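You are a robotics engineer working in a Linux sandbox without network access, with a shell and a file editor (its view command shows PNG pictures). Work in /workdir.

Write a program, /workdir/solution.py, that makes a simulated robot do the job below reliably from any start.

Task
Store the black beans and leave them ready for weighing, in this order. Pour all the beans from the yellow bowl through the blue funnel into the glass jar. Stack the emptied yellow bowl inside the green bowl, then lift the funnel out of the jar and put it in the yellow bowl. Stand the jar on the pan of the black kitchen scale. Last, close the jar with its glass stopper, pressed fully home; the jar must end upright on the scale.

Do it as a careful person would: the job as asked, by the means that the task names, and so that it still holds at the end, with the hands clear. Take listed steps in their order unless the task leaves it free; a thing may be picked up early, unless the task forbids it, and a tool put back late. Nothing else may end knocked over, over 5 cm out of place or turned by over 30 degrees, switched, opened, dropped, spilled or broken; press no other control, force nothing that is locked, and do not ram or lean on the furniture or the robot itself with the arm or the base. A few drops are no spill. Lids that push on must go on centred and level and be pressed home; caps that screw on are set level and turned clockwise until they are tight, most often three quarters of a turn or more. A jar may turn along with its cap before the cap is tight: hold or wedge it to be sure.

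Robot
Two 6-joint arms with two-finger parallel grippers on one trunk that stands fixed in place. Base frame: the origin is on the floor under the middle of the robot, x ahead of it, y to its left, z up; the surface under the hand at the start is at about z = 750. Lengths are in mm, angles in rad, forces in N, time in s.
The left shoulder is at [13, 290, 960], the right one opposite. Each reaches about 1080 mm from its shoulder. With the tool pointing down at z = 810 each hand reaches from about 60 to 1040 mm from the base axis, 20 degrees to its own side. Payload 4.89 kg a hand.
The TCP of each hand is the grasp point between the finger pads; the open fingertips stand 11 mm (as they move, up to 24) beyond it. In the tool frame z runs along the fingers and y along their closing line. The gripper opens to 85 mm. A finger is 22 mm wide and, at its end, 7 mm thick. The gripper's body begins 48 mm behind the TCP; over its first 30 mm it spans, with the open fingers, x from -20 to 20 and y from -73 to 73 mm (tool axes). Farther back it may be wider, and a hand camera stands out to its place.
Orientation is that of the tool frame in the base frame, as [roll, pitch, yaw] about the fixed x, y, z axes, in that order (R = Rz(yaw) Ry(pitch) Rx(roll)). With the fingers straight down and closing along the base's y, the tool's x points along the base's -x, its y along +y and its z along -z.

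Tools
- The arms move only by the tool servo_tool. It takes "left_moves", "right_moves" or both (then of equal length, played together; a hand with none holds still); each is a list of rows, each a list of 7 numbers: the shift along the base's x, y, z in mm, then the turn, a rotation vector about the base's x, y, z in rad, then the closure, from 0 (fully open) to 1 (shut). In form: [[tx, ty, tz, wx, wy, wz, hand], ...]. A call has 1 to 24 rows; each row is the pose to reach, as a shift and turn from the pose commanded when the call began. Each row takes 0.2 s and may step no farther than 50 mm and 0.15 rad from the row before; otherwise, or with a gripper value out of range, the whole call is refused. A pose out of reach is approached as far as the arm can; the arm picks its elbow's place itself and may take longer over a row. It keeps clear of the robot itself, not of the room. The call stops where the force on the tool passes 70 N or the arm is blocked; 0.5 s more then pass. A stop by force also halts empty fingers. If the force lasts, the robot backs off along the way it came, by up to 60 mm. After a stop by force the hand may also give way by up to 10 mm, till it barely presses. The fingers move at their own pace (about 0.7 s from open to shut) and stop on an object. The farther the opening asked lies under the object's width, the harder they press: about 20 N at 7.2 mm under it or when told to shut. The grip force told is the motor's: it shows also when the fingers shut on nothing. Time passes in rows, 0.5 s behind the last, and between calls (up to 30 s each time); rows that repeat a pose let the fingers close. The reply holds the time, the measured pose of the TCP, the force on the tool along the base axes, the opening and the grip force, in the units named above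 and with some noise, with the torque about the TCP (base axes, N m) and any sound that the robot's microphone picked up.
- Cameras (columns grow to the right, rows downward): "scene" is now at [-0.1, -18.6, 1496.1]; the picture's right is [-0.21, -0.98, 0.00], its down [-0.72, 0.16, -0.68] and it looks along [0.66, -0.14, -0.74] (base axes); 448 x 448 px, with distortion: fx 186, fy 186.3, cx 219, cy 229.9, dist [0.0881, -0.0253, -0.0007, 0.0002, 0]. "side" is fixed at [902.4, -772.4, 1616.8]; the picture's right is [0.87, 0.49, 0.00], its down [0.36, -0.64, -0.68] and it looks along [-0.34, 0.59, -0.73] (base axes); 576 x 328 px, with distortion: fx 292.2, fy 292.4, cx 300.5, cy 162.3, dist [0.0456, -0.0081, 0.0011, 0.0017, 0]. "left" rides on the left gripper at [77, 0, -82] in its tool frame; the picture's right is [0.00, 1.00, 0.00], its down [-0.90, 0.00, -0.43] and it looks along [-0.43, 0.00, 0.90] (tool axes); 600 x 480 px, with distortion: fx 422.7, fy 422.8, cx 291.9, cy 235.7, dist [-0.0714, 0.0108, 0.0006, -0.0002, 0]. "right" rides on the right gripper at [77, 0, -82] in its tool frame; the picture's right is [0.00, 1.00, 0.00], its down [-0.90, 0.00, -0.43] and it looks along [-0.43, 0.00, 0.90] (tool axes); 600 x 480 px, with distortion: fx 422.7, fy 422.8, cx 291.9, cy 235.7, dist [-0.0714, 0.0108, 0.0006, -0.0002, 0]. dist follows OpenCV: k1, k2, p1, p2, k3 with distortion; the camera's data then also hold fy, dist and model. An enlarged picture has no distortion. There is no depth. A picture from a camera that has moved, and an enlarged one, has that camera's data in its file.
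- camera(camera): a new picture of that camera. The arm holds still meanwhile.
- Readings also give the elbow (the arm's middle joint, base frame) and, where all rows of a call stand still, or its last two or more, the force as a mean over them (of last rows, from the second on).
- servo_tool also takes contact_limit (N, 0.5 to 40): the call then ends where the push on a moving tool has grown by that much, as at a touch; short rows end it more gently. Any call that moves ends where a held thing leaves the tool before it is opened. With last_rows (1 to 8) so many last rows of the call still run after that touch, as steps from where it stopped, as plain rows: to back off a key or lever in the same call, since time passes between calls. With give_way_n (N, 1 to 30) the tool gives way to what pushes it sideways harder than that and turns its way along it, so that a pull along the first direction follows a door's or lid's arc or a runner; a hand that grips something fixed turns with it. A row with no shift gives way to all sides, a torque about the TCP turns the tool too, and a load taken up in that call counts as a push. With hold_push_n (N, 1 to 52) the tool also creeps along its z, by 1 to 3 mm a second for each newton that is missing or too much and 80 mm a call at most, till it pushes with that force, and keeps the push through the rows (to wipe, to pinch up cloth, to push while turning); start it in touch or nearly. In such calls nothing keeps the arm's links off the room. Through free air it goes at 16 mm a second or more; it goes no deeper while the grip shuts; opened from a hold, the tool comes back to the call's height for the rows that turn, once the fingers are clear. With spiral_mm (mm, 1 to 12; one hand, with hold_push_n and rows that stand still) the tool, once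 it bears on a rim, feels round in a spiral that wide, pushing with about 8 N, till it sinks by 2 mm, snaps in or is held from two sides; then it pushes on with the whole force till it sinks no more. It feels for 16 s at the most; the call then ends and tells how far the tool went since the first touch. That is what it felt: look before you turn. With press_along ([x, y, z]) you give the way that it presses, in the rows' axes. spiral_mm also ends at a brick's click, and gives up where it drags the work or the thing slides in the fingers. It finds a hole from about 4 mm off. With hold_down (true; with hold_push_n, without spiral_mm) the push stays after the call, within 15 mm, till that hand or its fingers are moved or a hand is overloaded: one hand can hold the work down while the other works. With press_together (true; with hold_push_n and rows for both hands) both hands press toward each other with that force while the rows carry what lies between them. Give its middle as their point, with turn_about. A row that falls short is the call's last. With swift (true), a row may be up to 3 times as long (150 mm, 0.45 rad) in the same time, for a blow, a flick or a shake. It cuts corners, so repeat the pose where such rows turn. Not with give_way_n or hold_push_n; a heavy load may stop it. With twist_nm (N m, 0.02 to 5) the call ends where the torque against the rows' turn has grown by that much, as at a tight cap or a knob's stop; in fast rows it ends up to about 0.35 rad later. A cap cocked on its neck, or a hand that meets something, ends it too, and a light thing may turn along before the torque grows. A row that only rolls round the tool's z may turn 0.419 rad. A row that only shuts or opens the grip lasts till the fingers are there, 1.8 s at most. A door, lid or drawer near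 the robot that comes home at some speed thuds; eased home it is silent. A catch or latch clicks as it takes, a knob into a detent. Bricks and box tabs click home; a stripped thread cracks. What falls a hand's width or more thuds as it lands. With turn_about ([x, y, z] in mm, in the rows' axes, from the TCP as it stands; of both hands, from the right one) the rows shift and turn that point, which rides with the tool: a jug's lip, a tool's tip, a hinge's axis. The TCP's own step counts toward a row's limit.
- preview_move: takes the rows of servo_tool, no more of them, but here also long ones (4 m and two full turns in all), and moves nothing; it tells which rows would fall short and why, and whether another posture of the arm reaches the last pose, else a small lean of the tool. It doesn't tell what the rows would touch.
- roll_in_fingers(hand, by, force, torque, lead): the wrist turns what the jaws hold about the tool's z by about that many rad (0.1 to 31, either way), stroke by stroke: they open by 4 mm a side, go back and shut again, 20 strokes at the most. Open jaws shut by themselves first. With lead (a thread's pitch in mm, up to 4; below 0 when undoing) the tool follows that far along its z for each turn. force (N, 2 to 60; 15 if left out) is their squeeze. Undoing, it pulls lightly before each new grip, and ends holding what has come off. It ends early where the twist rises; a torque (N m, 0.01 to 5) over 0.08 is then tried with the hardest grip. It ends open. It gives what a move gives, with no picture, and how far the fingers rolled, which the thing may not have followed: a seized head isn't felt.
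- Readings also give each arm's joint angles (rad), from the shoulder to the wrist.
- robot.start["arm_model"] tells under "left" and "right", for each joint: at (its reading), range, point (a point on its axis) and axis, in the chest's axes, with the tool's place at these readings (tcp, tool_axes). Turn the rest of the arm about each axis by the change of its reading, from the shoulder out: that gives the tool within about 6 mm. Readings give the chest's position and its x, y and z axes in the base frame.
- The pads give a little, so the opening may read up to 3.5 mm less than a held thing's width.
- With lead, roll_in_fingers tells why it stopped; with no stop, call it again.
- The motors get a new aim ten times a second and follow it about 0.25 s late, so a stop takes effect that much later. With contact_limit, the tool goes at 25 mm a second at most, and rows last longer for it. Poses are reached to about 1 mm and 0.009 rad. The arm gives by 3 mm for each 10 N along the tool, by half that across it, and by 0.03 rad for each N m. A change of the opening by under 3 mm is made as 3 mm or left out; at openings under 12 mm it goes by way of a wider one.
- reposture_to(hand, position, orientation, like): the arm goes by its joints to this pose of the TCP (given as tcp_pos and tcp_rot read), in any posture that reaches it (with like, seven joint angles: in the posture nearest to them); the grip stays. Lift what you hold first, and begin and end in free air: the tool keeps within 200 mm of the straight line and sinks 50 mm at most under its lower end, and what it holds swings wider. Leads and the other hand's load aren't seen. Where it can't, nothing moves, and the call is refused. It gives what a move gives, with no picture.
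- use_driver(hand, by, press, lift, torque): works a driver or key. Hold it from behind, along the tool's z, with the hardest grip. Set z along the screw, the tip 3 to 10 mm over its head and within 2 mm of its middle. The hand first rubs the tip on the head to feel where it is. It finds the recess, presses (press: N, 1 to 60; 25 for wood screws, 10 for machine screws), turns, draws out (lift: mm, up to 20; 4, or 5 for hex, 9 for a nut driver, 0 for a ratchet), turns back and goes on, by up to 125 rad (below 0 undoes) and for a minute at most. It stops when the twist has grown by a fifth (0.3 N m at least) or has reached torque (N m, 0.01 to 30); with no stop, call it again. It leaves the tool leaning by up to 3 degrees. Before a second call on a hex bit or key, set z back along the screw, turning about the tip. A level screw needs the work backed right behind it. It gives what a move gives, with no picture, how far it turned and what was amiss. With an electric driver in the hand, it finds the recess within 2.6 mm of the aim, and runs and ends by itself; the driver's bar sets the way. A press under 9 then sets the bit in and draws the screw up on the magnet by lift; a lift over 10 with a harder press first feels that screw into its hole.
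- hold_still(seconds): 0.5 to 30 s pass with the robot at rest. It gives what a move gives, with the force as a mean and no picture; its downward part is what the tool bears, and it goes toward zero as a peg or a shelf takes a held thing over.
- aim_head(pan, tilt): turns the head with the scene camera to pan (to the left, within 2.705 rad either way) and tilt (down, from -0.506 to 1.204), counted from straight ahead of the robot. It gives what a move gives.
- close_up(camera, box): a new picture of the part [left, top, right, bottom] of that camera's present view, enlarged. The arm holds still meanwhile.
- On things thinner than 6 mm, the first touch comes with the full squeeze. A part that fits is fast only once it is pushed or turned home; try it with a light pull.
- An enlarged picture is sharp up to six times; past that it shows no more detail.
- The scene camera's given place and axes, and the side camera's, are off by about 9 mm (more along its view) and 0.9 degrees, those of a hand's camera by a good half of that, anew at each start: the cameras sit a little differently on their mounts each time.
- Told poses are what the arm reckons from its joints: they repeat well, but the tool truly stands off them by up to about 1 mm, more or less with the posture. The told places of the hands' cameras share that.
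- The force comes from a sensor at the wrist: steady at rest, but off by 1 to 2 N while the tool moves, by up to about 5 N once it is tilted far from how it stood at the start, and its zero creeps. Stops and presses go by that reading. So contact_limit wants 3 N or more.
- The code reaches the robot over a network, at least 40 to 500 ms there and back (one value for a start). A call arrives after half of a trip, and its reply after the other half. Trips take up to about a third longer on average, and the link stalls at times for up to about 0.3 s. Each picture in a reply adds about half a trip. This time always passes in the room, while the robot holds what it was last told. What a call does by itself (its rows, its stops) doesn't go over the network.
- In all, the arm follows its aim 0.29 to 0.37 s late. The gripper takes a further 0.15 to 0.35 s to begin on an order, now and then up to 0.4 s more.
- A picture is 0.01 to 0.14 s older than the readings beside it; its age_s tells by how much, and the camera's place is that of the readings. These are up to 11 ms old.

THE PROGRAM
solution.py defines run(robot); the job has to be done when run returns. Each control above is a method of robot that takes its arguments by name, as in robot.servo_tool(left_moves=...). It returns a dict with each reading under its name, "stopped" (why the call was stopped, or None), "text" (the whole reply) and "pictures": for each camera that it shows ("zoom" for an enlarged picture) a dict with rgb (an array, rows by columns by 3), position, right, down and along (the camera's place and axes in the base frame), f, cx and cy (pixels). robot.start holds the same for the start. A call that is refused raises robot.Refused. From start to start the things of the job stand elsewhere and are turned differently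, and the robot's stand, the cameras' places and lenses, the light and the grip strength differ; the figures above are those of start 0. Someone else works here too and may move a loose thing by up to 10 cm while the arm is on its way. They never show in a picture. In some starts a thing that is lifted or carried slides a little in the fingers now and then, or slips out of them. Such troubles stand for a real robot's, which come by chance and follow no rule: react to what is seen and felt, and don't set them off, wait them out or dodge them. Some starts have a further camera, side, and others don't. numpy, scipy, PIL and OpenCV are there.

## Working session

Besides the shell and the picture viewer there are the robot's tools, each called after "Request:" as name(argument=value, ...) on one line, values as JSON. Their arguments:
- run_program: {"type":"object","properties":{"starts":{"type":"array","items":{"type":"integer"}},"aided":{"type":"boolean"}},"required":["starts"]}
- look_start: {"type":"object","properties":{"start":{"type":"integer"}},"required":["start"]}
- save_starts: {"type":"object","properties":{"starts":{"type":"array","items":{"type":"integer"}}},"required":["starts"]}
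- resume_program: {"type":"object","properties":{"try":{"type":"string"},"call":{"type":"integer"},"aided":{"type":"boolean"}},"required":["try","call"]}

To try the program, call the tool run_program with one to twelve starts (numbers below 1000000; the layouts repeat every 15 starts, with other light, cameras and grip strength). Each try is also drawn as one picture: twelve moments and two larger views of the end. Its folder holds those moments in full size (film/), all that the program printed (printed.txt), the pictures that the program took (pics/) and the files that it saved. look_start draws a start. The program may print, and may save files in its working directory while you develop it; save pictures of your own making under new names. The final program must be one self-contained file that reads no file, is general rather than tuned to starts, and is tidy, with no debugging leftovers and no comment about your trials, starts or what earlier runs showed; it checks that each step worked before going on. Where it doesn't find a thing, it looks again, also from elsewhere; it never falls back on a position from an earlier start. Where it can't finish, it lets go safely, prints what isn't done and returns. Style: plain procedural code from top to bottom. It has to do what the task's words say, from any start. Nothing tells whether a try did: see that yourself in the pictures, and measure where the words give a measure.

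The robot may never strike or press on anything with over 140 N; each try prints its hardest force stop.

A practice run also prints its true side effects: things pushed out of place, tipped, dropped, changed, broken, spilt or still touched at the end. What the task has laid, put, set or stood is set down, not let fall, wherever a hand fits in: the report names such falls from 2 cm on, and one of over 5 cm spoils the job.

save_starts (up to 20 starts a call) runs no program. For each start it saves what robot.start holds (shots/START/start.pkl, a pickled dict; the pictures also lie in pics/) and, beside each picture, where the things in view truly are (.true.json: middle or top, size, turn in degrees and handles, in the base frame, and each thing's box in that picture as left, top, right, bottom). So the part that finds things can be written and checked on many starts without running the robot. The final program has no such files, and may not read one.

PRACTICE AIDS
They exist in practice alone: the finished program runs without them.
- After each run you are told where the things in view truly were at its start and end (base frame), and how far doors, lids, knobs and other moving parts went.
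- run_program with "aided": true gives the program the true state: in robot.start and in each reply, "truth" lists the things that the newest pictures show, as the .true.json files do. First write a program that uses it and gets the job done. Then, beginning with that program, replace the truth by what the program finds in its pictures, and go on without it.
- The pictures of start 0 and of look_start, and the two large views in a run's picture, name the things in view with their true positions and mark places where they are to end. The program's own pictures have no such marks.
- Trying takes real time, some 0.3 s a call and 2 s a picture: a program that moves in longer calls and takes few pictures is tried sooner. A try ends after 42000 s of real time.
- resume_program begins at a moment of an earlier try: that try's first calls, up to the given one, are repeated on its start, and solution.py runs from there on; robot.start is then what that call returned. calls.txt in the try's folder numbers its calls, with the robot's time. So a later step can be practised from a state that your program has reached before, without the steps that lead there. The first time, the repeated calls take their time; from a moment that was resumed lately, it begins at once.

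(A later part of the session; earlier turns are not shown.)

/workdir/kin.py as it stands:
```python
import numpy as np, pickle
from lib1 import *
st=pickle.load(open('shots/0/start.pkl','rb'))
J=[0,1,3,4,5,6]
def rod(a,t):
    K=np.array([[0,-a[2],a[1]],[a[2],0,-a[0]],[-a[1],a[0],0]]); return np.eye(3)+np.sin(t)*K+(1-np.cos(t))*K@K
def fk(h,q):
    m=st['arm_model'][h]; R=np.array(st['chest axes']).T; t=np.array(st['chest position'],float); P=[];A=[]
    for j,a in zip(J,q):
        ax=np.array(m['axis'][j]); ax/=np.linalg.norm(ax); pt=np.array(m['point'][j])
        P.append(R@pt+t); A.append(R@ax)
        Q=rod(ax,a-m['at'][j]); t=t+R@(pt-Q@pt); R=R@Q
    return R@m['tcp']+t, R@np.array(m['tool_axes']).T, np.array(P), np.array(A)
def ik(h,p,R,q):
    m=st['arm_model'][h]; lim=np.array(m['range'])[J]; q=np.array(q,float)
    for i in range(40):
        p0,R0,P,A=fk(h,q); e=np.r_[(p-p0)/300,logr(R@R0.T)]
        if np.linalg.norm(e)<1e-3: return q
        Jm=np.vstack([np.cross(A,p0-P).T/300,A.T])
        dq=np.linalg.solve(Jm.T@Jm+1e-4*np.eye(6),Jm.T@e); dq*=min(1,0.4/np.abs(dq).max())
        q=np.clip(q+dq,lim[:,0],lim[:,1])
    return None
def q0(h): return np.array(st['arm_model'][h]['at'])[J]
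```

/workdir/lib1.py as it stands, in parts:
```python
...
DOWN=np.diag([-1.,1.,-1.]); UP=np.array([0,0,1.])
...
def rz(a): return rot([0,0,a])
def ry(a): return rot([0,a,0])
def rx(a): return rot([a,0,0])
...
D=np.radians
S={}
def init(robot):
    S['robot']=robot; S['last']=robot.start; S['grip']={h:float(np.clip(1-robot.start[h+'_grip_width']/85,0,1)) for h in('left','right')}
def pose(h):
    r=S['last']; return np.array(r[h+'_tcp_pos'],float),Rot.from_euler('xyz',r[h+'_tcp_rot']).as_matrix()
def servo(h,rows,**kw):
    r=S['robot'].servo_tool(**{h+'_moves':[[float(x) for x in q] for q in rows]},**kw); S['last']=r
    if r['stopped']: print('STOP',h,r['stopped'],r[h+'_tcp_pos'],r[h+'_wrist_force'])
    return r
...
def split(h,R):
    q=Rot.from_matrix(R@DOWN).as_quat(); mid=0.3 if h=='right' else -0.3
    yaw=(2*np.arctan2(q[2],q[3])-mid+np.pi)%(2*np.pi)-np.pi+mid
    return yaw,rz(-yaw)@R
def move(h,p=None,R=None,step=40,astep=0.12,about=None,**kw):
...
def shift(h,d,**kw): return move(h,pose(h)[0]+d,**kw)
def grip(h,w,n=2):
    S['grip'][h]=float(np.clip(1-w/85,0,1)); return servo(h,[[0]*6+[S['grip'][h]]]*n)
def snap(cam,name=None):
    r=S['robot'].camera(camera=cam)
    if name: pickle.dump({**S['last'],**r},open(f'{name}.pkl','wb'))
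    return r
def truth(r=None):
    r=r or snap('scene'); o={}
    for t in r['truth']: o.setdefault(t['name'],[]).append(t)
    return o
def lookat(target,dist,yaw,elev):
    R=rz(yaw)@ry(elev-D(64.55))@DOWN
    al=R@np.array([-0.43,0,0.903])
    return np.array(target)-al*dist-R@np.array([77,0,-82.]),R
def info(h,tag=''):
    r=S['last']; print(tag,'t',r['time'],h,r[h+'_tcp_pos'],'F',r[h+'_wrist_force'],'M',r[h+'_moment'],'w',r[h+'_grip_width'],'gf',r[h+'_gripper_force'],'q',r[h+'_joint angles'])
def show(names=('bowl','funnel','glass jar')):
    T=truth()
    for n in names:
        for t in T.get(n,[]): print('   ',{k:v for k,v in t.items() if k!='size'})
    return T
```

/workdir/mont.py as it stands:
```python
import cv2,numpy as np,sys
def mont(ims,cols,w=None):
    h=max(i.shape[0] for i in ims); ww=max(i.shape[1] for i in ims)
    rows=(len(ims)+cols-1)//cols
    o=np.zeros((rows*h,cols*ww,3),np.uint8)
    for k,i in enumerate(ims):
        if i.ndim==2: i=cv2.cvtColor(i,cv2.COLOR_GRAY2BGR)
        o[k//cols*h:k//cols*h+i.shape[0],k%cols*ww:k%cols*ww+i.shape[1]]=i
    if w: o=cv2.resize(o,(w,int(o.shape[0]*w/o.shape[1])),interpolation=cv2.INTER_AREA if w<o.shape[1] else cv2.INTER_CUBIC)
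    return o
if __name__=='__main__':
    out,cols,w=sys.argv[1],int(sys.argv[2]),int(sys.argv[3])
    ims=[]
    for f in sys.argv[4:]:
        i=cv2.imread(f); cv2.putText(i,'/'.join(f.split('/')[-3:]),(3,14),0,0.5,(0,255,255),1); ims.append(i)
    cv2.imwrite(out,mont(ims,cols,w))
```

```bash
cd /workdir; cat > search.py <<'E'
from kin import *
BETA=D(20)
def grasp(gam,pre):
    s=-np.sign(gam)
    R0=ry(BETA)@rz(D(90)*s)@DOWN
    R=R0@ry(-pre)
    return rz(gam)@np.array([65.7,0,2]),rz(gam)@R
out={}
jars=[np.array([773,11,892.]),np.array([673,-200,892.]),np.array([850,60,892.])]
for k,jar in enumerate(jars):
  az=np.arctan2(jar[1]+420,jar[0]-60)
  for gam in (-120,-105,-90,-75,75,90,105,120):
    for pre in (0,15,30,40):
      PG,RG=grasp(D(gam),D(pre))
      for psi in range(-180,180,15):
        if np.sign(gam)*np.sin(D(psi))<0.2: continue
        q=q0('right').copy(); q[0]=az; Q=[];Z=[]
        for th,hh in[(10,70),(30,40),(55,14),(70,7),(85,5),(105,5)]:
            B=rz(az+D(psi))@ry(D(th)); lip=jar+rz(az+D(psi))@[-15,0,hh]
            p,R=lip+B@(PG-[68,0,0]),B@RG
            if th==10: q[5]=np.clip(az-split('right',R)[0],-3,3)
            q=ik('right',p,R,q)
            if q is None: break
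            Q.append(q); Z.append(fk('right',q)[2][3:,2].min())
        else:
            Q=np.array(Q); out.setdefault((gam,pre,psi),[]).append((min(Q[:,2].min()/0.6,np.sin(Q[:,4]).min()/0.6,(min(Z)-800)/100),Q[:,2].min(),np.sin(Q[:,4]).min(),min(Z),Q[0,5],Q[-1,5],RG[0,0],RG[0,2]))
for n in (2,3):
    r=sorted([(min(x[0] for x in v[:n]),k,np.round(v,2).tolist()) for k,v in out.items() if len(v)>=n],reverse=True)
    for x in r[:12]: print(round(x[0],2),x[1],x[2][0][1:],[y[1] for y in x[2]])
    print()
E
python3 search.py
```

```text
1.35 (75, 40, 120) [0.93, 0.81, 937.87, -2.5, -2.79, -0.8, 0.55] [0.93, 1.6, 0.18]
1.29 (90, 30, 120) [0.78, 0.77, 934.44, -2.67, -3.0, -0.87, 0.5] [0.78, 1.52]
1.14 (75, 40, 105) [1.24, 0.69, 943.34, -2.18, -2.59, -0.8, 0.55] [1.24, 1.81, 0.82]
1.04 (-120, 40, -90) [0.62, 0.66, 1061.71, 2.41, 1.33, -0.55, 0.69] [0.62, 1.42]
1.0 (90, 40, 105) [0.97, 0.61, 996.85, -2.5, -2.57, -0.77, 0.64] [0.97, 1.61, 0.32]
0.99 (-75, 40, -60) [0.62, 0.59, 995.09, 0.81, 0.37, -0.8, 0.55] [0.62, 1.43]
0.97 (-90, 40, -75) [0.91, 0.58, 1023.82, 1.41, 0.85, -0.77, 0.64] [0.91, 1.57, 0.08]
0.95 (-105, 40, -90) [1.04, 0.57, 1046.54, 2.09, 1.28, -0.68, 0.69] [1.04, 1.65, 0.49]
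0.94 (75, 30, 105) [1.31, 0.62, 894.06, -2.08, -2.76, -0.88, 0.41] [1.31, 1.87, 0.9]
0.92 (-75, 30, -135) [0.79, 0.8, 892.3, 2.3, 2.85, -0.88, 0.41] [0.79, 1.54]
0.92 (75, 30, 120) [1.07, 0.85, 891.97, -2.38, -2.88, -0.88, 0.41] [1.07, 1.7, 0.54]
0.92 (-75, 40, -135) [0.55, 0.81, 938.75, 2.41, 2.75, -0.8, 0.55] [0.55, 1.42]

1.14 (75, 40, 105) [1.24, 0.69, 943.34, -2.18, -2.59, -0.8, 0.55] [1.24, 1.81, 0.82]
0.94 (75, 30, 105) [1.31, 0.62, 894.06, -2.08, -2.76, -0.88, 0.41] [1.31, 1.87, 0.9]
0.9 (75, 30, 120) [1.07, 0.85, 891.97, -2.38, -2.88, -0.88, 0.41] [1.07, 1.7, 0.54]
0.86 (90, 30, 105) [1.1, 0.54, 941.9, -2.39, -2.77, -0.87, 0.5] [1.1, 1.72, 0.6]
0.82 (-105, 40, -90) [1.04, 0.57, 1046.54, 2.09, 1.28, -0.68, 0.69] [1.04, 1.65, 0.49]
0.77 (75, 40, 90) [1.45, 0.48, 960.8, -1.84, -2.24, -0.8, 0.55] [1.45, 2.0, 1.07]
0.76 (90, 40, 90) [1.28, 0.46, 1023.78, -2.19, -2.08, -0.77, 0.64] [1.28, 1.83, 0.87]
0.75 (-90, 40, -90) [1.3, 0.46, 1023.82, 1.75, 1.27, -0.77, 0.64] [1.3, 1.85, 0.89]
0.74 (90, 40, 75) [1.07, 0.44, 1023.83, -1.85, -1.44, -0.77, 0.64] [1.07, 1.71, 0.53]
0.72 (105, 40, 90) [1.01, 0.48, 1046.56, -2.5, -1.92, -0.68, 0.69] [1.01, 1.63, 0.43]
0.69 (-105, 30, -90) [1.08, 0.44, 1025.39, 2.0, 1.14, -0.79, 0.56] [1.08, 1.67, 0.59]
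0.69 (-75, 40, -75) [1.15, 0.44, 995.1, 1.11, 0.7, -0.8, 0.55] [1.15, 1.72, 0.7]
```

```bash
cd /workdir; cat > search.py <<'E'
from kin import *
BETA=D(20)
def grasp(gam,pre):
    s=-np.sign(gam)
    R0=ry(BETA)@rz(D(90)*s)@DOWN
    R=R0@ry(-pre)
    return rz(gam)@np.array([65.7,0,2]),rz(gam)@R
jars=[np.array([773,11,892.]),np.array([673,-200,892.]),np.array([850,60,892.])]
for gam,pre in ((-90,20),(-90,30),(-100,30),(-100,25)):
  PG,RG=grasp(D(gam),D(pre))
  for psi in (-60,-70,-80,-90):
    o=[]
    for k,jar in enumerate(jars):
        az=np.arctan2(jar[1]+420,jar[0]-60)
        q=q0('right').copy(); q[0]=az; Q=[];Z=[]
        for th,hh in[(0,70),(30,40),(55,14),(70,7),(85,5),(105,5)]:
            B=rz(az+D(psi))@ry(D(th)); lip=jar+rz(az+D(psi))@[-15,0,hh]
            p,R=lip+B@(PG-[68,0,0]),B@RG
            if th==0: q[5]=np.clip(az-split('right',R)[0],-3,3)
            q=ik('right',p,R,q)
            if q is None: o.append(None); break
            Q.append(q); Z.append(fk('right',q)[2][3:,2].min())
        else:
            Q=np.array(Q); o.append(np.round([Q[:,2].min(),np.sin(Q[:,4]).min(),min(Z),Q[0,5],Q[-1,5]],2).tolist())
    print(gam,pre,psi,o)
E
python3 search.py
```

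```text
-90 20 -60 [None, [1.16, 0.71, 976.57, 0.95, 0.19], None]
-90 20 -70 [[0.4, 0.5, 976.57, 1.2, 0.27], [1.36, 0.61, 976.57, 1.18, 0.22], None]
-90 20 -80 [[0.85, 0.36, 976.57, 1.41, 0.36], [1.55, 0.49, 976.56, 1.41, 0.27], None]
-90 20 -90 [[1.2, 0.21, 976.58, 1.62, 0.6], [1.74, 0.35, 976.54, 1.63, 0.37], [0.83, 0.16, 976.59, 1.61, 0.77]]
-90 30 -60 [None, [1.23, 0.74, 1000.78, 1.0, 0.35], None]
-90 30 -70 [[0.62, 0.55, 1000.77, 1.23, 0.54], [1.43, 0.64, 1000.78, 1.24, 0.44], None]
-90 30 -80 [[1.0, 0.43, 1000.78, 1.45, 0.72], [1.62, 0.54, 1000.78, 1.48, 0.55], [0.44, 0.4, 1000.76, 1.45, 0.8]]
-90 30 -90 [[1.32, 0.33, 1000.79, 1.68, 1.06], [1.82, 0.42, 1000.8, 1.72, 0.74], [0.95, 0.3, 1000.78, 1.67, 1.21]]
-100 30 -60 [None, [1.14, 0.79, 1017.81, 1.23, 0.53], None]
-100 30 -70 [[0.37, 0.62, 1017.76, 1.45, 0.69], [1.34, 0.7, 1017.81, 1.47, 0.6], None]
-100 30 -80 [[0.84, 0.51, 1017.81, 1.68, 0.85], [1.53, 0.61, 1017.81, 1.72, 0.71], None]
-100 30 -90 [[1.16, 0.41, 1017.82, 1.91, 1.11], [1.72, 0.5, 1017.82, 1.96, 0.87], [0.74, 0.38, 1017.81, 1.9, 1.21]]
-100 25 -60 [None, [1.12, 0.77, 1006.29, 1.2, 0.46], None]
-100 25 -70 [[0.3, 0.59, 1006.29, 1.43, 0.59], [1.32, 0.68, 1006.29, 1.44, 0.52], None]
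-100 25 -80 [[0.81, 0.47, 1006.29, 1.65, 0.73], [1.52, 0.57, 1006.3, 1.67, 0.61], None]
-100 25 -90 [[1.16, 0.34, 1006.34, 1.87, 0.98], [1.71, 0.45, 1006.3, 1.91, 0.75], [0.74, 0.31, 1006.31, 1.86, 1.1]]
```

```bash
cd /workdir; cat > ex_common.py <<'E'
BETA=D(20); PRE=D(30)
# tool in bowl frame (origin rim centre, lip at +x, grasp at +y)
RG=rz(D(90))@ry(BETA)@rz(D(-90))@DOWN@ry(-PRE)
PG=np.array([0,66.0,3.0])
def pour_pose(jar,psi,th,back,h):
    B=rz(psi)@ry(th); lip=jar+rz(psi)@[-back,0,h]
    return lip+B@(PG-[68,0,0]),B@RG
E
cat lib1.py ex_common.py > solution.py; cat >> solution.py <<'E'
def run(robot):
    init(robot); t0=time.time()
    T=truth(robot.start); yb=np.array(T['yellow bowl'][0]['top']); yb[2]=808; jar=np.array(T['glass jar'][0]['centre']); jar[2]=892
    print(RG,PG)
    move('left',[450,400,1150])
    B=rz(D(90)); p,R=yb+B@PG,B@RG
    move('right',p+UP*200,R); move('right',p-R[:,2]*60,R); grip('right',30); snap('right','pre'); info('right')
    move('right',p,R,contact_limit=5); info('right'); grip('right',0,3); info('right','gripped'); snap('right','gripped'); show()
    move('left',*lookat(p+[0,0,40],350,D(-80),D(20))); snap('left','hand')
    move('left',[450,400,1150],DOWN)
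    away=(yb-jar)*[1,1,0]; away/=np.linalg.norm(away)
    shift('right',away*8+UP*8,step=5); shift('right',away*12+UP*40,step=10); r=robot.hold_still(seconds=1); S['last']=r; info('right','lifted'); show(); snap('right','lifted')
    c=yb+away*20; c[2]=965
    move('right',c+B@PG,R,step=20)
    psi=np.arctan2(jar[1]+420,jar[0]-60)+D(108)
    about=RG.T@(-PG)
    move('right',*pour_pose(jar,psi,0,15,73),about=about,step=25); info('right')
    p,R=lookat(jar+[0,0,-10],340,psi+D(180-45),D(52)); print(p); move('left',p,R); info('left'); snap('left','w0')
    print('real',time.time()-t0)
    for th,back,h in [(15,15,58),(30,15,40),(45,15,22),(55,15,14)]+[(t,15,np.interp(t,[55,75,90],[14,7,5])) for t in range(60,110,3)]:
        move('right',*pour_pose(jar,psi,D(th),back,h),step=15,astep=0.05 if th<58 else 0.012); info('right',th); snap('left',f'w{th}')
        if th in (60,75,90): snap('right',f'r{th}')
    show(); snap('right','end')
    print('real',time.time()-t0)
E
```

```text
(no output)
```

Request:
run_program(starts=[9], aided=true)

```text
start 9: the program ran to its end; ended at 93 s after 68 calls; force stops 0; side effects: yellow bowl tipped; yellow bowl is still touched; picture: runs/004_start9/film.png
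truly, at the start (base frame, mm): bowl middle [548.0, -17.0, 779.0], turned 90.0 degrees; glass jar middle [673.0, -28.0, 806.0], turned 85.0 degrees; green bowl top [846.0, -194.0, 755.0], turned -156.0 degrees; funnel middle [673.0, -32.0, 856.0], turned 90.0 degrees; yellow bowl top [548.0, -17.0, 755.0], turned 90.0 degrees; kitchen scale pan top [370.0, -50.0, 768.0], turned -180.0 degrees; glass stopper middle [648.0, 313.0, 772.0], turned 90.0 degrees
truly, at the end (base frame, mm): bowl middle [690.0, -41.0, 966.0], turned -53.0 degrees; glass jar middle [673.0, -28.0, 806.0], turned 85.0 degrees; green bowl top [846.0, -194.0, 755.0], turned -156.0 degrees; funnel middle [673.0, -32.0, 856.0], turned 89.0 degrees; yellow bowl top [707.0, -55.0, 974.0], turned -53.0 degrees; kitchen scale pan top [370.0, -50.0, 768.0], turned -180.0 degrees; bowl middle [846.0, -194.0, 779.0], turned -156.0 degrees; kitchen scale middle [370.0, -32.0, 759.0], turned -180.0 degrees; glass stopper middle [648.0, 313.0, 772.0], turned 90.0 degrees
truly, parts that move: kitchen scale tare button slides from 0 (shut) to 2 (open) mm: -0 at the start, -0 to -0 on the way, -0 at the end
41, 1.922, -2.428]
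69 t 61.2 right [659.6, -101.9, 965.6] F [1.4, 1.7, -0.5] M [-0.17, 0.3, -0.21] w 5.2 gf 25.8 q [0.431, 0.419, 0.0, 1.866, 2.889, 1.976, -2.436]
72 t 63.5 right [656.9, -100.0, 965.9] F [1.6, 1.8, -0.4] M [-0.2, 0.34, -0.24] w 5.2 gf 25.8 q [0.452, 0.431, 0.0, 1.874, 2.93, 2.028, -2.44]
75 t 65.8 right [653.4, -98.7, 965.3] F [2.1, 2.1, -0.3] M [-0.24, 0.42, -0.29] w 5.2 gf 25.8 q [0.469, 0.445, 0.0, 1.894, 3.002, 2.07, -2.464]
78 t 68.6 right [651.6, -95.4, 965.1] F [1.8, 2.0, -0.1] M [-0.17, 0.4, -0.29] w 5.2 gf 25.7 q [0.492, 0.464, 0.0, 1.892, 3.037, 2.124, -2.47]
81 t 71.0 right [649.3, -93.1, 966.5] F [2.0, 2.5, -0.8] M [-0.24, 0.33, -0.4] w 5.2 gf 26.4 q [0.513, 0.485, 0.0, 1.897, 3.098, 2.18, -2.492]
84 t 73.3 right [645.5, -90.5, 965.5] F [2.0, 2.4, -0.4] M [-0.21, 0.39, -0.39] w 5.2 gf 25.4 q [0.532, 0.508, 0.0, 1.904, 3.154, 2.227, -2.512]
87 t 75.6 right [643.0, -89.9, 965.8] F [2.4, 2.5, -0.2] M [-0.15, 0.43, -0.42] w 5.2 gf 25.4 q [0.548, 0.532, 0.0, 1.909, 3.224, 2.274, -2.541]
90 t 77.9 right [640.3, -85.8, 964.9] F [2.1, 3.1, 0.3] M [-0.17, 0.35, -0.49] w 5.2 gf 25.5 q [0.569, 0.565, 0.0, 1.906, 3.297, 2.321, -2.58]
93 t 80.6 right [637.5, -85.2, 964.7] F [2.3, 3.2, 0.3] M [-0.17, 0.36, -0.52] w 5.2 gf 25.6 q [0.583, 0.59, 0.0, 1.906, 3.36, 2.361, -2.613]
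96 t 82.9 right [634.9, -81.5, 964.0] F [1.9, 2.9, 0.4] M [-0.11, 0.36, -0.5] w 5.2 gf 25.6 q [0.602, 0.625, 0.0, 1.895, 3.421, 2.41, -2.649]
99 t 85.2 right [632.0, -80.4, 963.9] F [2.2, 3.8, 0.5] M [-0.15, 0.38, -0.63] w 5.2 gf 25.4 q [0.616, 0.661, 0.0, 1.888, 3.51, 2.454, -2.702]
102 t 87.5 right [630.0, -76.9, 963.2] F [2.5, 3.5, 0.4] M [-0.12, 0.33, -0.61] w 5.2 gf 25.3 q [0.632, 0.698, 0.0, 1.868, 3.571, 2.498, -2.749]
105 t 89.8 right [626.9, -75.8, 962.4] F [2.6, 3.7, 0.5] M [-0.11, 0.34, -0.63] w 5.2 gf 25.3 q [0.642, 0.737, 0.0, 1.854, 3.665, 2.532, -2.813]
108 t 92.1 right [624.5, -73.0, 960.2] F [2.2, 3.4, 0.5] M [-0.05, 0.3, -0.62] w 5.2 gf 25.3 q [0.654, 0.784, 0.0, 1.829, 3.765, 2.566, -2.89]
    {'name': 'bowl', 'centre': [690.0, -41.0, 966.0], 'yaw': -53.0, 'tilt': 110, 'foot_top_z': [886.0, 1045.0]}
    {'name': 'bowl', 'centre': [846.0, -194.0, 779.0], 'yaw': -156.0, 'tilt': 0, 'foot_top_z': [750.0, 808.0]}
    {'name': 'funnel', 'centre': [673.0, -32.0, 856.0], 'yaw': 89.0, 'tilt': 0, 'foot_top_z': [819.0, 892.0]}
    {'name': 'glass jar', 'centre': [673.0, -28.0, 806.0], 'yaw': 85.0, 'tilt': 0, 'foot_top_z': [750.0, 862.0]}
real 124.47905445098877
```

```bash
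cd /workdir; cat > pk.py <<'E'
import sys,pickle,cv2,os
from mont import mont
d,cols,w=sys.argv[1],int(sys.argv[2]),int(sys.argv[3]); ims=[]
for n in sys.argv[4:]:
    r=pickle.load(open(f'{d}/{n}.pkl','rb'))
    for c in r['pictures'].values():
        i=c['rgb'][...,::-1].copy(); cv2.putText(i,n,(3,20),0,0.7,(0,255,255),2); ims.append(i)
cv2.imwrite('v/a.png',mont(ims,cols,w))
E
python3 pk.py runs/004_start9 4 2000 pre gripped hand r60 w45 w60 w66 w72 w78 w81 w84 w90 w96 w108 r75 r90; grep -E "gripped|lifted|bowl" runs/004_start9/printed.txt | head -8
```

```text
gripped t 15.5 right [481.8, -16.6, 810.6] F [1.7, 0.5, 0.4] M [-0.09, 0.26, 0.07] w 5.2 gf 25.2 q [0.375, 0.524, 0.0, 2.281, 3.318, 1.203, -1.192]
    {'name': 'bowl', 'centre': [548.0, -13.0, 780.0], 'yaw': 94.0, 'tilt': 2, 'foot_top_z': [748.0, 812.0]}
    {'name': 'bowl', 'centre': [846.0, -194.0, 779.0], 'yaw': -156.0, 'tilt': 0, 'foot_top_z': [750.0, 808.0]}
lifted t 29.5 right [461.4, -14.9, 858.8] F [2.0, 0.6, -1.4] M [-0.06, 0.34, 0.06] w 5.2 gf 25.8 q [0.396, 0.365, 0.0, 2.313, 3.196, 1.215, -1.171]
    {'name': 'bowl', 'centre': [527.0, -11.0, 828.0], 'yaw': 95.0, 'tilt': 2, 'foot_top_z': [796.0, 860.0]}
    {'name': 'bowl', 'centre': [846.0, -194.0, 779.0], 'yaw': -156.0, 'tilt': 0, 'foot_top_z': [750.0, 808.0]}
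    {'name': 'bowl', 'centre': [690.0, -41.0, 966.0], 'yaw': -53.0, 'tilt': 110, 'foot_top_z': [886.0, 1045.0]}
    {'name': 'bowl', 'centre': [846.0, -194.0, 779.0], 'yaw': -156.0, 'tilt': 0, 'foot_top_z': [750.0, 808.0]}
```

View /workdir/v/a.png

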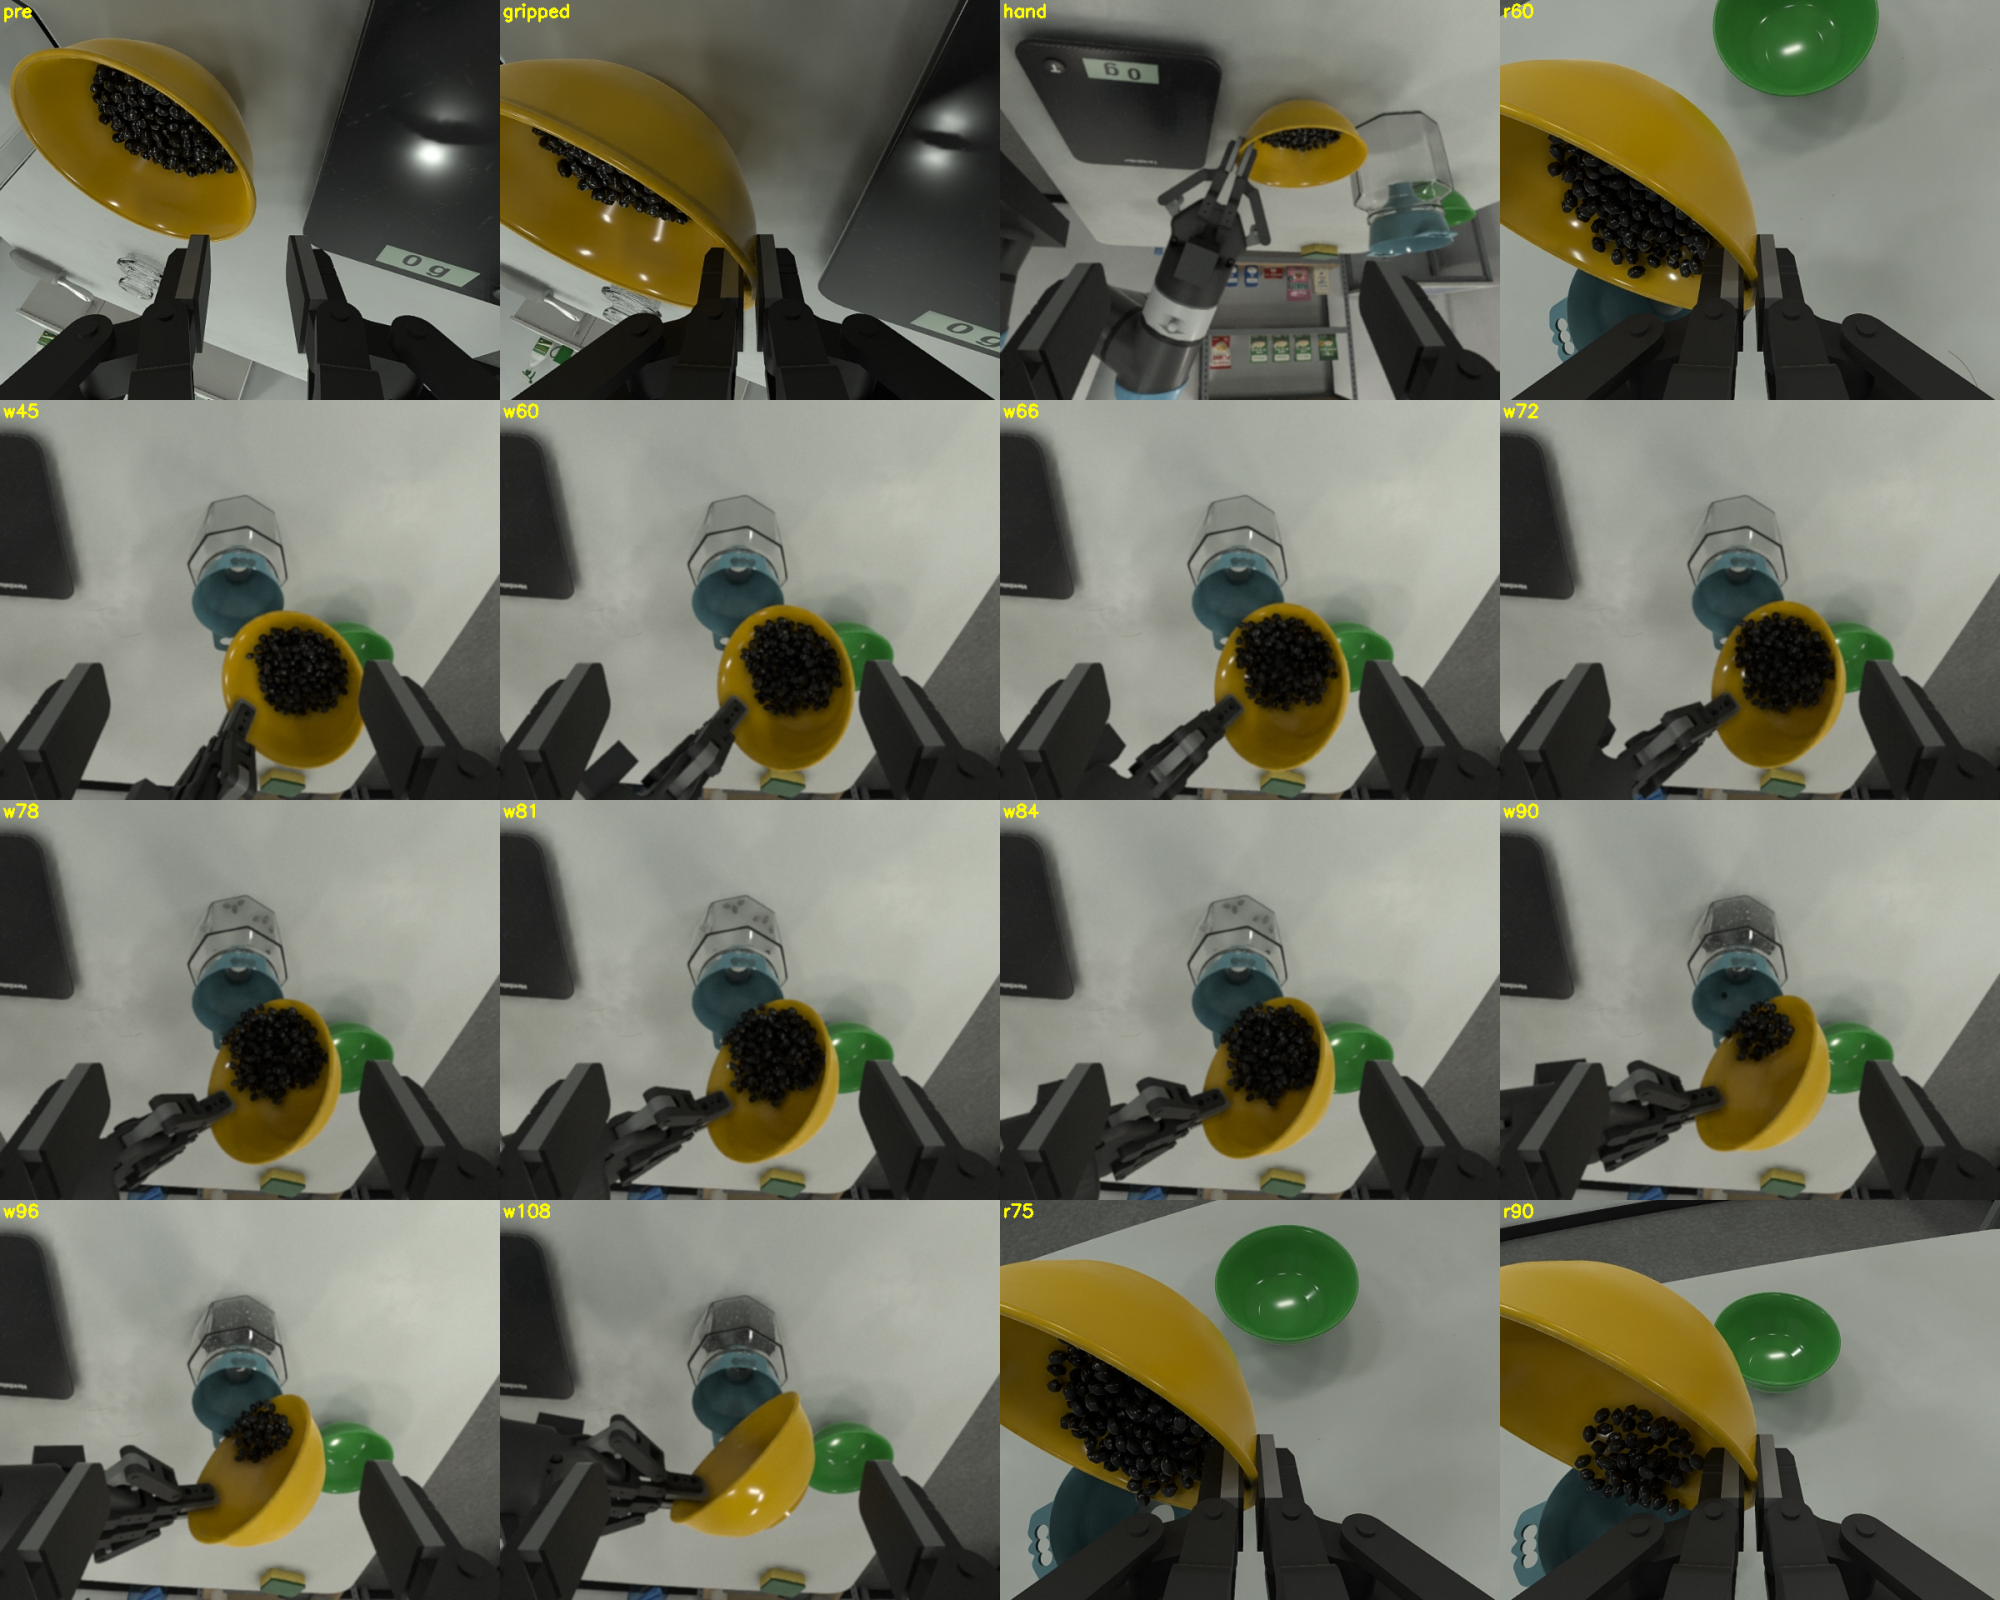

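```bash
cd /workdir; cat lib1.py ex_common.py > solution.py; cat >> solution.py <<'E'
def run(robot):
    r=robot.hold_still(seconds=0.5); robot.start.update(r); init(robot); S['grip']['right']=1.0; t0=time.time()
    jar=np.array([673,-28,892.]); gb=np.array([846,-194,808.]); pan=np.array([370,-50,768.]); stop=np.array([648,313,794.])
    psi=np.arctan2(jar[1]+420,jar[0]-60)+D(108); about=RG.T@(-PG)
    move('left',[450,400,1150],DOWN)
    move('right',*pour_pose(jar,psi,D(90),25,25)); move('right',*pour_pose(jar,psi,D(50),25,40),step=25); move('right',*pour_pose(jar,psi,0,25,75),step=25); snap('right','empty')
    B=rz(D(90))
    move('right',gb+[0,0,159]+B@PG,B@RG,about=about); move('right',gb+[0,0,70]+B@PG,B@RG,about=about); snap('right','above_green'); show(['bowl'])
    B=rz(D(90))@rx(D(5))
    move('right',gb+[0,0,20]+B@PG,B@RG,about=about,step=8,contact_limit=5); info('right'); show(['bowl']); snap('right','in_green')
    grip('right',16,3); show(['bowl']); shift('right',-pose('right')[1][:,2]*50,step=10); snap('right','released'); shift('right',UP*120); show(['bowl'])
    # funnel
    move('right',*lookat(jar,220,0,D(88))); snap('right','funnel_top')
    R=rz(D(-90))@DOWN; R=ry(D(-5))@R; p=jar+[-42,0,5]
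    move('right',p+UP*60,R); grip('right',25); snap('right','f_pre'); move('right',p,R,contact_limit=5); grip('right',0,3); info('right','funnel'); show(['funnel','glass jar']); snap('right','f_grip')
    shift('right',UP*70,step=10); show(['funnel','glass jar']); snap('right','f_up')
    d=gb-jar; d[2]=0; shift('right',d,step=25); snap('right','f_over')
    move('right',p+d+UP*(770-819),R,step=15); move('right',p+d+UP*(758-819),R,step=3,contact_limit=3); info('right','f down'); show(['funnel','bowl']); snap('right','f_down')
    grip('right',22,3); show(['funnel','bowl']); shift('right',UP*60,step=10); shift('right',UP*100); grip('right',85); show(['funnel','bowl']); snap('right','f_rel')
    # jar
    top=jar+[0,0,-30]
    move('right',*lookat(top,220,0,D(88))); snap('right','jar_top')
    move('right',*lookat(top,220,0,D(64.55))); snap('right','jar_65')
    move('right',*lookat(top,220,0,D(45))); snap('right','jar_45')
    move('right',top+UP*50,DOWN); snap('right','j_pre'); move('right',top+UP*-3,DOWN,contact_limit=5); info('right'); snap('right','j_at'); grip('right',0,3); info('right','jar'); show(['glass jar'])
    shift('right',UP*30,step=8); r=robot.hold_still(seconds=1); S['last']=r; info('right','jar up'); show(['glass jar']); snap('right','j_up')
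    move('right',pan+UP*(109+12),step=20); snap('right','j_over'); shift('right',UP*-16,step=3,contact_limit=4); info('right','jar down'); grip('right',85,3); shift('right',UP*50,step=10); show(['glass jar','kitchen scale']); snap('right','j_rel')
    move('right',[450,-400,1150],DOWN)
    top=pan+UP*112
    move('left',*lookat(top,220,0,D(88))); snap('left','js_top')
    move('left',*lookat(top,220,0,D(64.55))); snap('left','js_65')
    move('left',stop+UP*200,DOWN); move('left',stop+UP*50,DOWN); snap('left','s_pre'); move('left',stop+UP*-3,DOWN,contact_limit=5); snap('left','s_at'); grip('left',0,3); info('left','stopper'); show(['glass stopper'])
    shift('left',UP*150,step=20); r=robot.hold_still(seconds=1); S['last']=r; info('left','stopper up'); snap('left','s_up')
    move('left',top+UP*(41+15),step=25); snap('left','s_over'); show(['glass stopper','glass jar']); move('right',*lookat(top,300,D(90),D(15))); snap('right','side0')
    shift('left',UP*-40,step=2,contact_limit=6); info('left','touch'); show(['glass stopper','glass jar']); snap('right','side1')
    for f in (10,20,30,40,50):
        r=servo('left',[[0]*6+[1]]*12,hold_push_n=f); info('left',f); print(r['text'].split('\n')[-1]); show(['glass stopper'])
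    snap('right','side2')
    grip('left',85,3); shift('left',UP*60,step=10); show(['glass stopper','glass jar','kitchen scale']); snap('right','side3'); snap('left','closed')
    print('real',time.time()-t0)
E
```

```text
(no output)
```

Request:
resume_program(try="004_start9", call=68, aided=true)

```text
start 9: the program ran to its end; ended at 253 s after 106 calls; force stops 0; side effects: none; picture: runs/005_start9/film.png
truly, at the start (base frame, mm): bowl middle [548.0, -17.0, 779.0], turned 90.0 degrees; glass jar middle [673.0, -28.0, 806.0], turned 85.0 degrees; green bowl top [846.0, -194.0, 755.0], turned -156.0 degrees; funnel middle [673.0, -32.0, 856.0], turned 90.0 degrees; yellow bowl top [548.0, -17.0, 755.0], turned 90.0 degrees; kitchen scale pan top [370.0, -50.0, 768.0], turned -180.0 degrees; glass stopper middle [648.0, 313.0, 772.0], turned 90.0 degrees
truly, at the end (base frame, mm): bowl middle [845.0, -194.0, 789.0], turned 91.0 degrees; glass jar middle [370.0, -50.0, 824.0], turned 85.0 degrees; green bowl top [846.0, -194.0, 755.0], turned -157.0 degrees; funnel middle [843.0, -198.0, 801.0], turned 89.0 degrees; yellow bowl top [844.0, -194.0, 765.0], turned 91.0 degrees; kitchen scale pan top [370.0, -50.0, 768.0], turned -180.0 degrees; glass stopper middle [370.0, -50.0, 888.0], turned 90.0 degrees; kitchen scale middle [370.0, -32.0, 759.0], turned -180.0 degrees; kitchen scale tare button middle [315.0, 54.0, 769.0], slid to -0.0 (shut 0.0, open 2.0)
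truly, parts that move: kitchen scale tare button slides from 0 (shut) to 2 (open) mm: -0 at the start, -0 to -0 on the way, -0 at the end
name': 'glass jar', 'centre': [369.0, -50.0, 824.0], 'yaw': 85.0, 'tilt': 0, 'foot_top_z': [768.0, 880.0]}
STOP left stopped in row 16 (left hand): the force on the tool changed by as much as was asked; the commanded pose now lies on the row's line, as far along as the tool got [370.5, -50.1, 909.7] [0.2, -0.1, 0.2]
touch t 226.8 left [370.5, -50.1, 909.7] F [0.2, -0.1, 0.2] M [-0.01, 0.02, 0.0] w 50.8 gf 27.3 q [0.747, 0.286, 0.0, 1.869, 2.155, 1.571, 0.749]
    {'name': 'glass stopper', 'centre': [370.0, -50.0, 890.0], 'yaw': 90.0, 'tilt': 0, 'foot_top_z': [868.0, 912.0]}
    {'name': 'glass jar', 'centre': [370.0, -50.0, 824.0], 'yaw': 85.0, 'tilt': 0, 'foot_top_z': [768.0, 880.0]}
10 t 230.9 left [370.5, -50.5, 909.5] F [-1.0, 0.7, 9.1] M [0.07, 0.1, 0.0] w 50.8 gf 28.5 q [0.747, 0.286, 0.0, 1.868, 2.157, 1.571, 0.749]
head pan, tilt: [0.021, 0.904]
    {'name': 'glass stopper', 'centre': [370.0, -50.0, 889.0], 'yaw': 90.0, 'tilt': 0, 'foot_top_z': [867.0, 911.0]}
20 t 234.6 left [370.1, -50.2, 908.5] F [-2.5, 2.9, 18.8] M [0.18, 0.16, -0.01] w 50.8 gf 28.1 q [0.747, 0.288, 0.0, 1.869, 2.159, 1.571, 0.749]
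heard: snap
    {'name': 'glass stopper', 'centre': [370.0, -50.0, 888.0], 'yaw': 90.0, 'tilt': 0, 'foot_top_z': [866.0, 910.0]}
30 t 238.4 left [370.1, -50.3, 908.5] F [-4.3, 5.0, 28.3] M [0.2, 0.18, 0.0] w 50.8 gf 27.4 q [0.747, 0.288, 0.0, 1.869, 2.159, 1.571, 0.749]
head pan, tilt: [0.021, 0.904]
    {'name': 'glass stopper', 'centre': [370.0, -50.0, 888.0], 'yaw': 90.0, 'tilt': 0, 'foot_top_z': [866.0, 910.0]}
40 t 242.1 left [370.2, -50.4, 908.4] F [-5.8, 6.6, 37.6] M [0.28, 0.24, 0.01] w 50.8 gf 27.8 q [0.747, 0.29, 0.0, 1.869, 2.161, 1.573, 0.75]
head pan, tilt: [0.021, 0.904]
    {'name': 'glass stopper', 'centre': [370.0, -50.0, 888.0], 'yaw': 90.0, 'tilt': 0, 'foot_top_z': [866.0, 910.0]}
50 t 245.7 left [370.3, -50.5, 908.4] F [-7.3, 5.4, 48.9] M [0.36, 0.32, 0.02] w 50.8 gf 28.1 q [0.747, 0.29, 0.0, 1.869, 2.161, 1.571, 0.75]
head pan, tilt: [0.021, 0.904]
    {'name': 'glass stopper', 'centre': [370.0, -50.0, 888.0], 'yaw': 90.0, 'tilt': 0, 'foot_top_z': [866.0, 910.0]}
    {'name': 'glass stopper', 'centre': [370.0, -50.0, 888.0], 'yaw': 90.0, 'tilt': 0, 'foot_top_z': [866.0, 910.0]}
    {'name': 'glass jar', 'centre': [370.0, -50.0, 824.0], 'yaw': 85.0, 'tilt': 0, 'foot_top_z': [768.0, 880.0]}
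    {'name': 'kitchen scale', 'centre': [370.0, -32.0, 759.0], 'yaw': -180.0, 'tilt': 0, 'foot_top_z': [750.0, 768.0]}
real 182.71682715415955
```

```bash
cd /workdir; cut -c1-190 runs/005_start9/printed.txt | head -48; python3 pk.py runs/005_start9 5 2000 empty above_green in_green released funnel_top f_grip f_over f_rel jar_top jar_65 jar_45 j_pre j_up js_top js_65 s_pre s_up s_over side1 side3
```

```text
    {'name': 'bowl', 'centre': [847.0, -190.0, 850.0], 'yaw': 95.0, 'tilt': 2, 'foot_top_z': [818.0, 882.0]}
    {'name': 'bowl', 'centre': [846.0, -194.0, 779.0], 'yaw': -156.0, 'tilt': 0, 'foot_top_z': [750.0, 808.0]}
 t 112.1 right [780.7, -194.2, 837.2] F [1.5, 0.3, 0.3] M [-0.12, 0.27, 0.05] w 5.2 gf 25.7 q [-0.044, 0.707, 0.0, 1.614, 2.562, 1.035, -1.618]
    {'name': 'bowl', 'centre': [844.0, -190.0, 801.0], 'yaw': 95.0, 'tilt': 4, 'foot_top_z': [766.0, 836.0]}
    {'name': 'bowl', 'centre': [846.0, -194.0, 779.0], 'yaw': -156.0, 'tilt': 0, 'foot_top_z': [750.0, 808.0]}
    {'name': 'bowl', 'centre': [845.0, -194.0, 789.0], 'yaw': 91.0, 'tilt': 3, 'foot_top_z': [757.0, 822.0]}
    {'name': 'bowl', 'centre': [846.0, -194.0, 779.0], 'yaw': -157.0, 'tilt': 0, 'foot_top_z': [750.0, 808.0]}
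    {'name': 'bowl', 'centre': [845.0, -194.0, 789.0], 'yaw': 91.0, 'tilt': 3, 'foot_top_z': [757.0, 822.0]}
    {'name': 'bowl', 'centre': [846.0, -194.0, 779.0], 'yaw': -157.0, 'tilt': 0, 'foot_top_z': [750.0, 808.0]}
funnel t 135.3 right [631.4, -27.9, 899.0] F [0.1, -0.1, 3.1] M [0.04, -0.18, -0.03] w 5.2 gf 25.6 q [0.421, 0.545, 0.0, 1.536, 2.161, 1.609, 1.995]
    {'name': 'funnel', 'centre': [671.0, -32.0, 856.0], 'yaw': 89.0, 'tilt': 1, 'foot_top_z': [818.0, 893.0]}
    {'name': 'glass jar', 'centre': [673.0, -28.0, 806.0], 'yaw': 85.0, 'tilt': 0, 'foot_top_z': [750.0, 862.0]}
    {'name': 'funnel', 'centre': [671.0, -33.0, 923.0], 'yaw': 89.0, 'tilt': 3, 'foot_top_z': [885.0, 961.0]}
    {'name': 'glass jar', 'centre': [673.0, -28.0, 806.0], 'yaw': 85.0, 'tilt': 0, 'foot_top_z': [750.0, 862.0]}
STOP right stopped in row 4 (right hand): the force on the tool changed by as much as was asked; the commanded pose now lies on the row's line, as far along as the tool got [803.9, -193.7, 8
f down t 146.4 right [803.9, -193.7, 845.4] F [0.7, 0.3, 1.1] M [-0.01, 0.04, 0.0] w 5.2 gf 25.6 q [0.126, 0.782, 0.0, 1.278, 2.149, 1.583, 1.691]
    {'name': 'funnel', 'centre': [843.0, -198.0, 801.0], 'yaw': 89.0, 'tilt': 2, 'foot_top_z': [763.0, 839.0]}
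    {'name': 'bowl', 'centre': [845.0, -194.0, 789.0], 'yaw': 91.0, 'tilt': 2, 'foot_top_z': [757.0, 821.0]}
    {'name': 'bowl', 'centre': [846.0, -194.0, 779.0], 'yaw': -157.0, 'tilt': 0, 'foot_top_z': [750.0, 808.0]}
    {'name': 'funnel', 'centre': [843.0, -198.0, 801.0], 'yaw': 89.0, 'tilt': 2, 'foot_top_z': [763.0, 839.0]}
    {'name': 'bowl', 'centre': [845.0, -194.0, 789.0], 'yaw': 91.0, 'tilt': 2, 'foot_top_z': [757.0, 821.0]}
    {'name': 'bowl', 'centre': [846.0, -194.0, 779.0], 'yaw': -157.0, 'tilt': 0, 'foot_top_z': [750.0, 808.0]}
    {'name': 'funnel', 'centre': [843.0, -198.0, 801.0], 'yaw': 89.0, 'tilt': 2, 'foot_top_z': [763.0, 839.0]}
    {'name': 'bowl', 'centre': [845.0, -194.0, 789.0], 'yaw': 91.0, 'tilt': 2, 'foot_top_z': [757.0, 821.0]}
    {'name': 'bowl', 'centre': [846.0, -194.0, 779.0], 'yaw': -157.0, 'tilt': 0, 'foot_top_z': [750.0, 808.0]}
 t 169.4 right [673.1, -28.4, 859.0] F [-0.1, 0.0, 0.9] M [-0.01, 0.0, -0.03] w 85.2 gf 0.1 q [0.384, 0.688, 0.0, 1.382, 2.073, 1.571, 0.38]
jar t 171.8 right [673.1, -28.4, 859.1] F [0.1, -1.1, 0.5] M [0.06, 0.01, -0.01] w 80.8 gf 27.8 q [0.382, 0.689, 0.0, 1.379, 2.068, 1.569, 0.38]
    {'name': 'glass jar', 'centre': [672.0, -28.0, 806.0], 'yaw': 85.0, 'tilt': 0, 'foot_top_z': [750.0, 862.0]}
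jar up t 175.7 right [673.3, -28.4, 888.6] F [-0.1, 0.0, -4.5] M [0.01, 0.0, -0.07] w 80.8 gf 28.3 q [0.382, 0.658, 0.0, 1.349, 2.007, 1.569, 0.38]
    {'name': 'glass jar', 'centre': [673.0, -28.0, 835.0], 'yaw': 85.0, 'tilt': 0, 'foot_top_z': [779.0, 891.0]}
STOP right stopped in row 6 (right hand): the force on the tool changed by as much as was asked; the commanded pose now lies on the row's line, as far along as the tool got [370.0, -49.9, 87
jar down t 183.2 right [370.0, -49.9, 876.9] F [-0.2, 0.3, -3.5] M [-0.02, -0.08, -0.02] w 80.8 gf 28.2 q [0.592, 0.166, 0.0, 2.131, 2.297, 1.569, 0.588]
    {'name': 'glass jar', 'centre': [369.0, -50.0, 824.0], 'yaw': 85.0, 'tilt': 0, 'foot_top_z': [768.0, 880.0]}
    {'name': 'kitchen scale', 'centre': [370.0, -32.0, 759.0], 'yaw': -180.0, 'tilt': 0, 'foot_top_z': [750.0, 768.0]}
stopper t 208.1 left [648.5, 313.1, 792.2] F [0.0, -0.6, 2.4] M [0.06, 0.07, 0.03] w 50.8 gf 27.6 q [-0.047, 0.543, 0.0, 1.862, 2.403, 1.571, -0.044]
    {'name': 'glass stopper', 'centre': [648.0, 313.0, 772.0], 'yaw': 90.0, 'tilt': 0, 'foot_top_z': [750.0, 794.0]}
stopper up t 212.8 left [648.0, 313.2, 940.5] F [0.7, 0.0, -1.6] M [0.0, 0.08, -0.01] w 50.8 gf 27.8 q [-0.047, 0.321, 0.0, 1.728, 2.049, 1.571, -0.044]
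    {'name': 'glass stopper', 'centre': [370.0, -50.0, 916.0], 'yaw': 90.0, 'tilt': 0, 'foot_top_z': [894.0, 938.0]}
    {'name': 'glass jar', 'centre': [369.0, -50.0, 824.0], 'yaw': 85.0, 'tilt': 0, 'foot_top_z': [768.0, 880.0]}
STOP left stopped in row 16 (left hand): the force on the tool changed by as much as was asked; the commanded pose now lies on the row's line, as far along as the tool got [370.5, -50.1, 909
touch t 226.8 left [370.5, -50.1, 909.7] F [0.2, -0.1, 0.2] M [-0.01, 0.02, 0.0] w 50.8 gf 27.3 q [0.747, 0.286, 0.0, 1.869, 2.155, 1.571, 0.749]
    {'name': 'glass stopper', 'centre': [370.0, -50.0, 890.0], 'yaw': 90.0, 'tilt': 0, 'foot_top_z': [868.0, 912.0]}
    {'name': 'glass jar', 'centre': [370.0, -50.0, 824.0], 'yaw': 85.0, 'tilt': 0, 'foot_top_z': [768.0, 880.0]}
10 t 230.9 left [370.5, -50.5, 909.5] F [-1.0, 0.7, 9.1] M [0.07, 0.1, 0.0] w 50.8 gf 28.5 q [0.747, 0.286, 0.0, 1.868, 2.157, 1.571, 0.749]
head pan, tilt: [0.021, 0.904]
    {'name': 'glass stopper', 'centre': [370.0, -50.0, 889.0], 'yaw': 90.0, 'tilt': 0, 'foot_top_z': [867.0, 911.0]}
20 t 234.6 left [370.1, -50.2, 908.5] F [-2.5, 2.9, 18.8] M [0.18, 0.16, -0.01] w 50.8 gf 28.1 q [0.747, 0.288, 0.0, 1.869, 2.159, 1.571, 0.749]
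heard: snap
```

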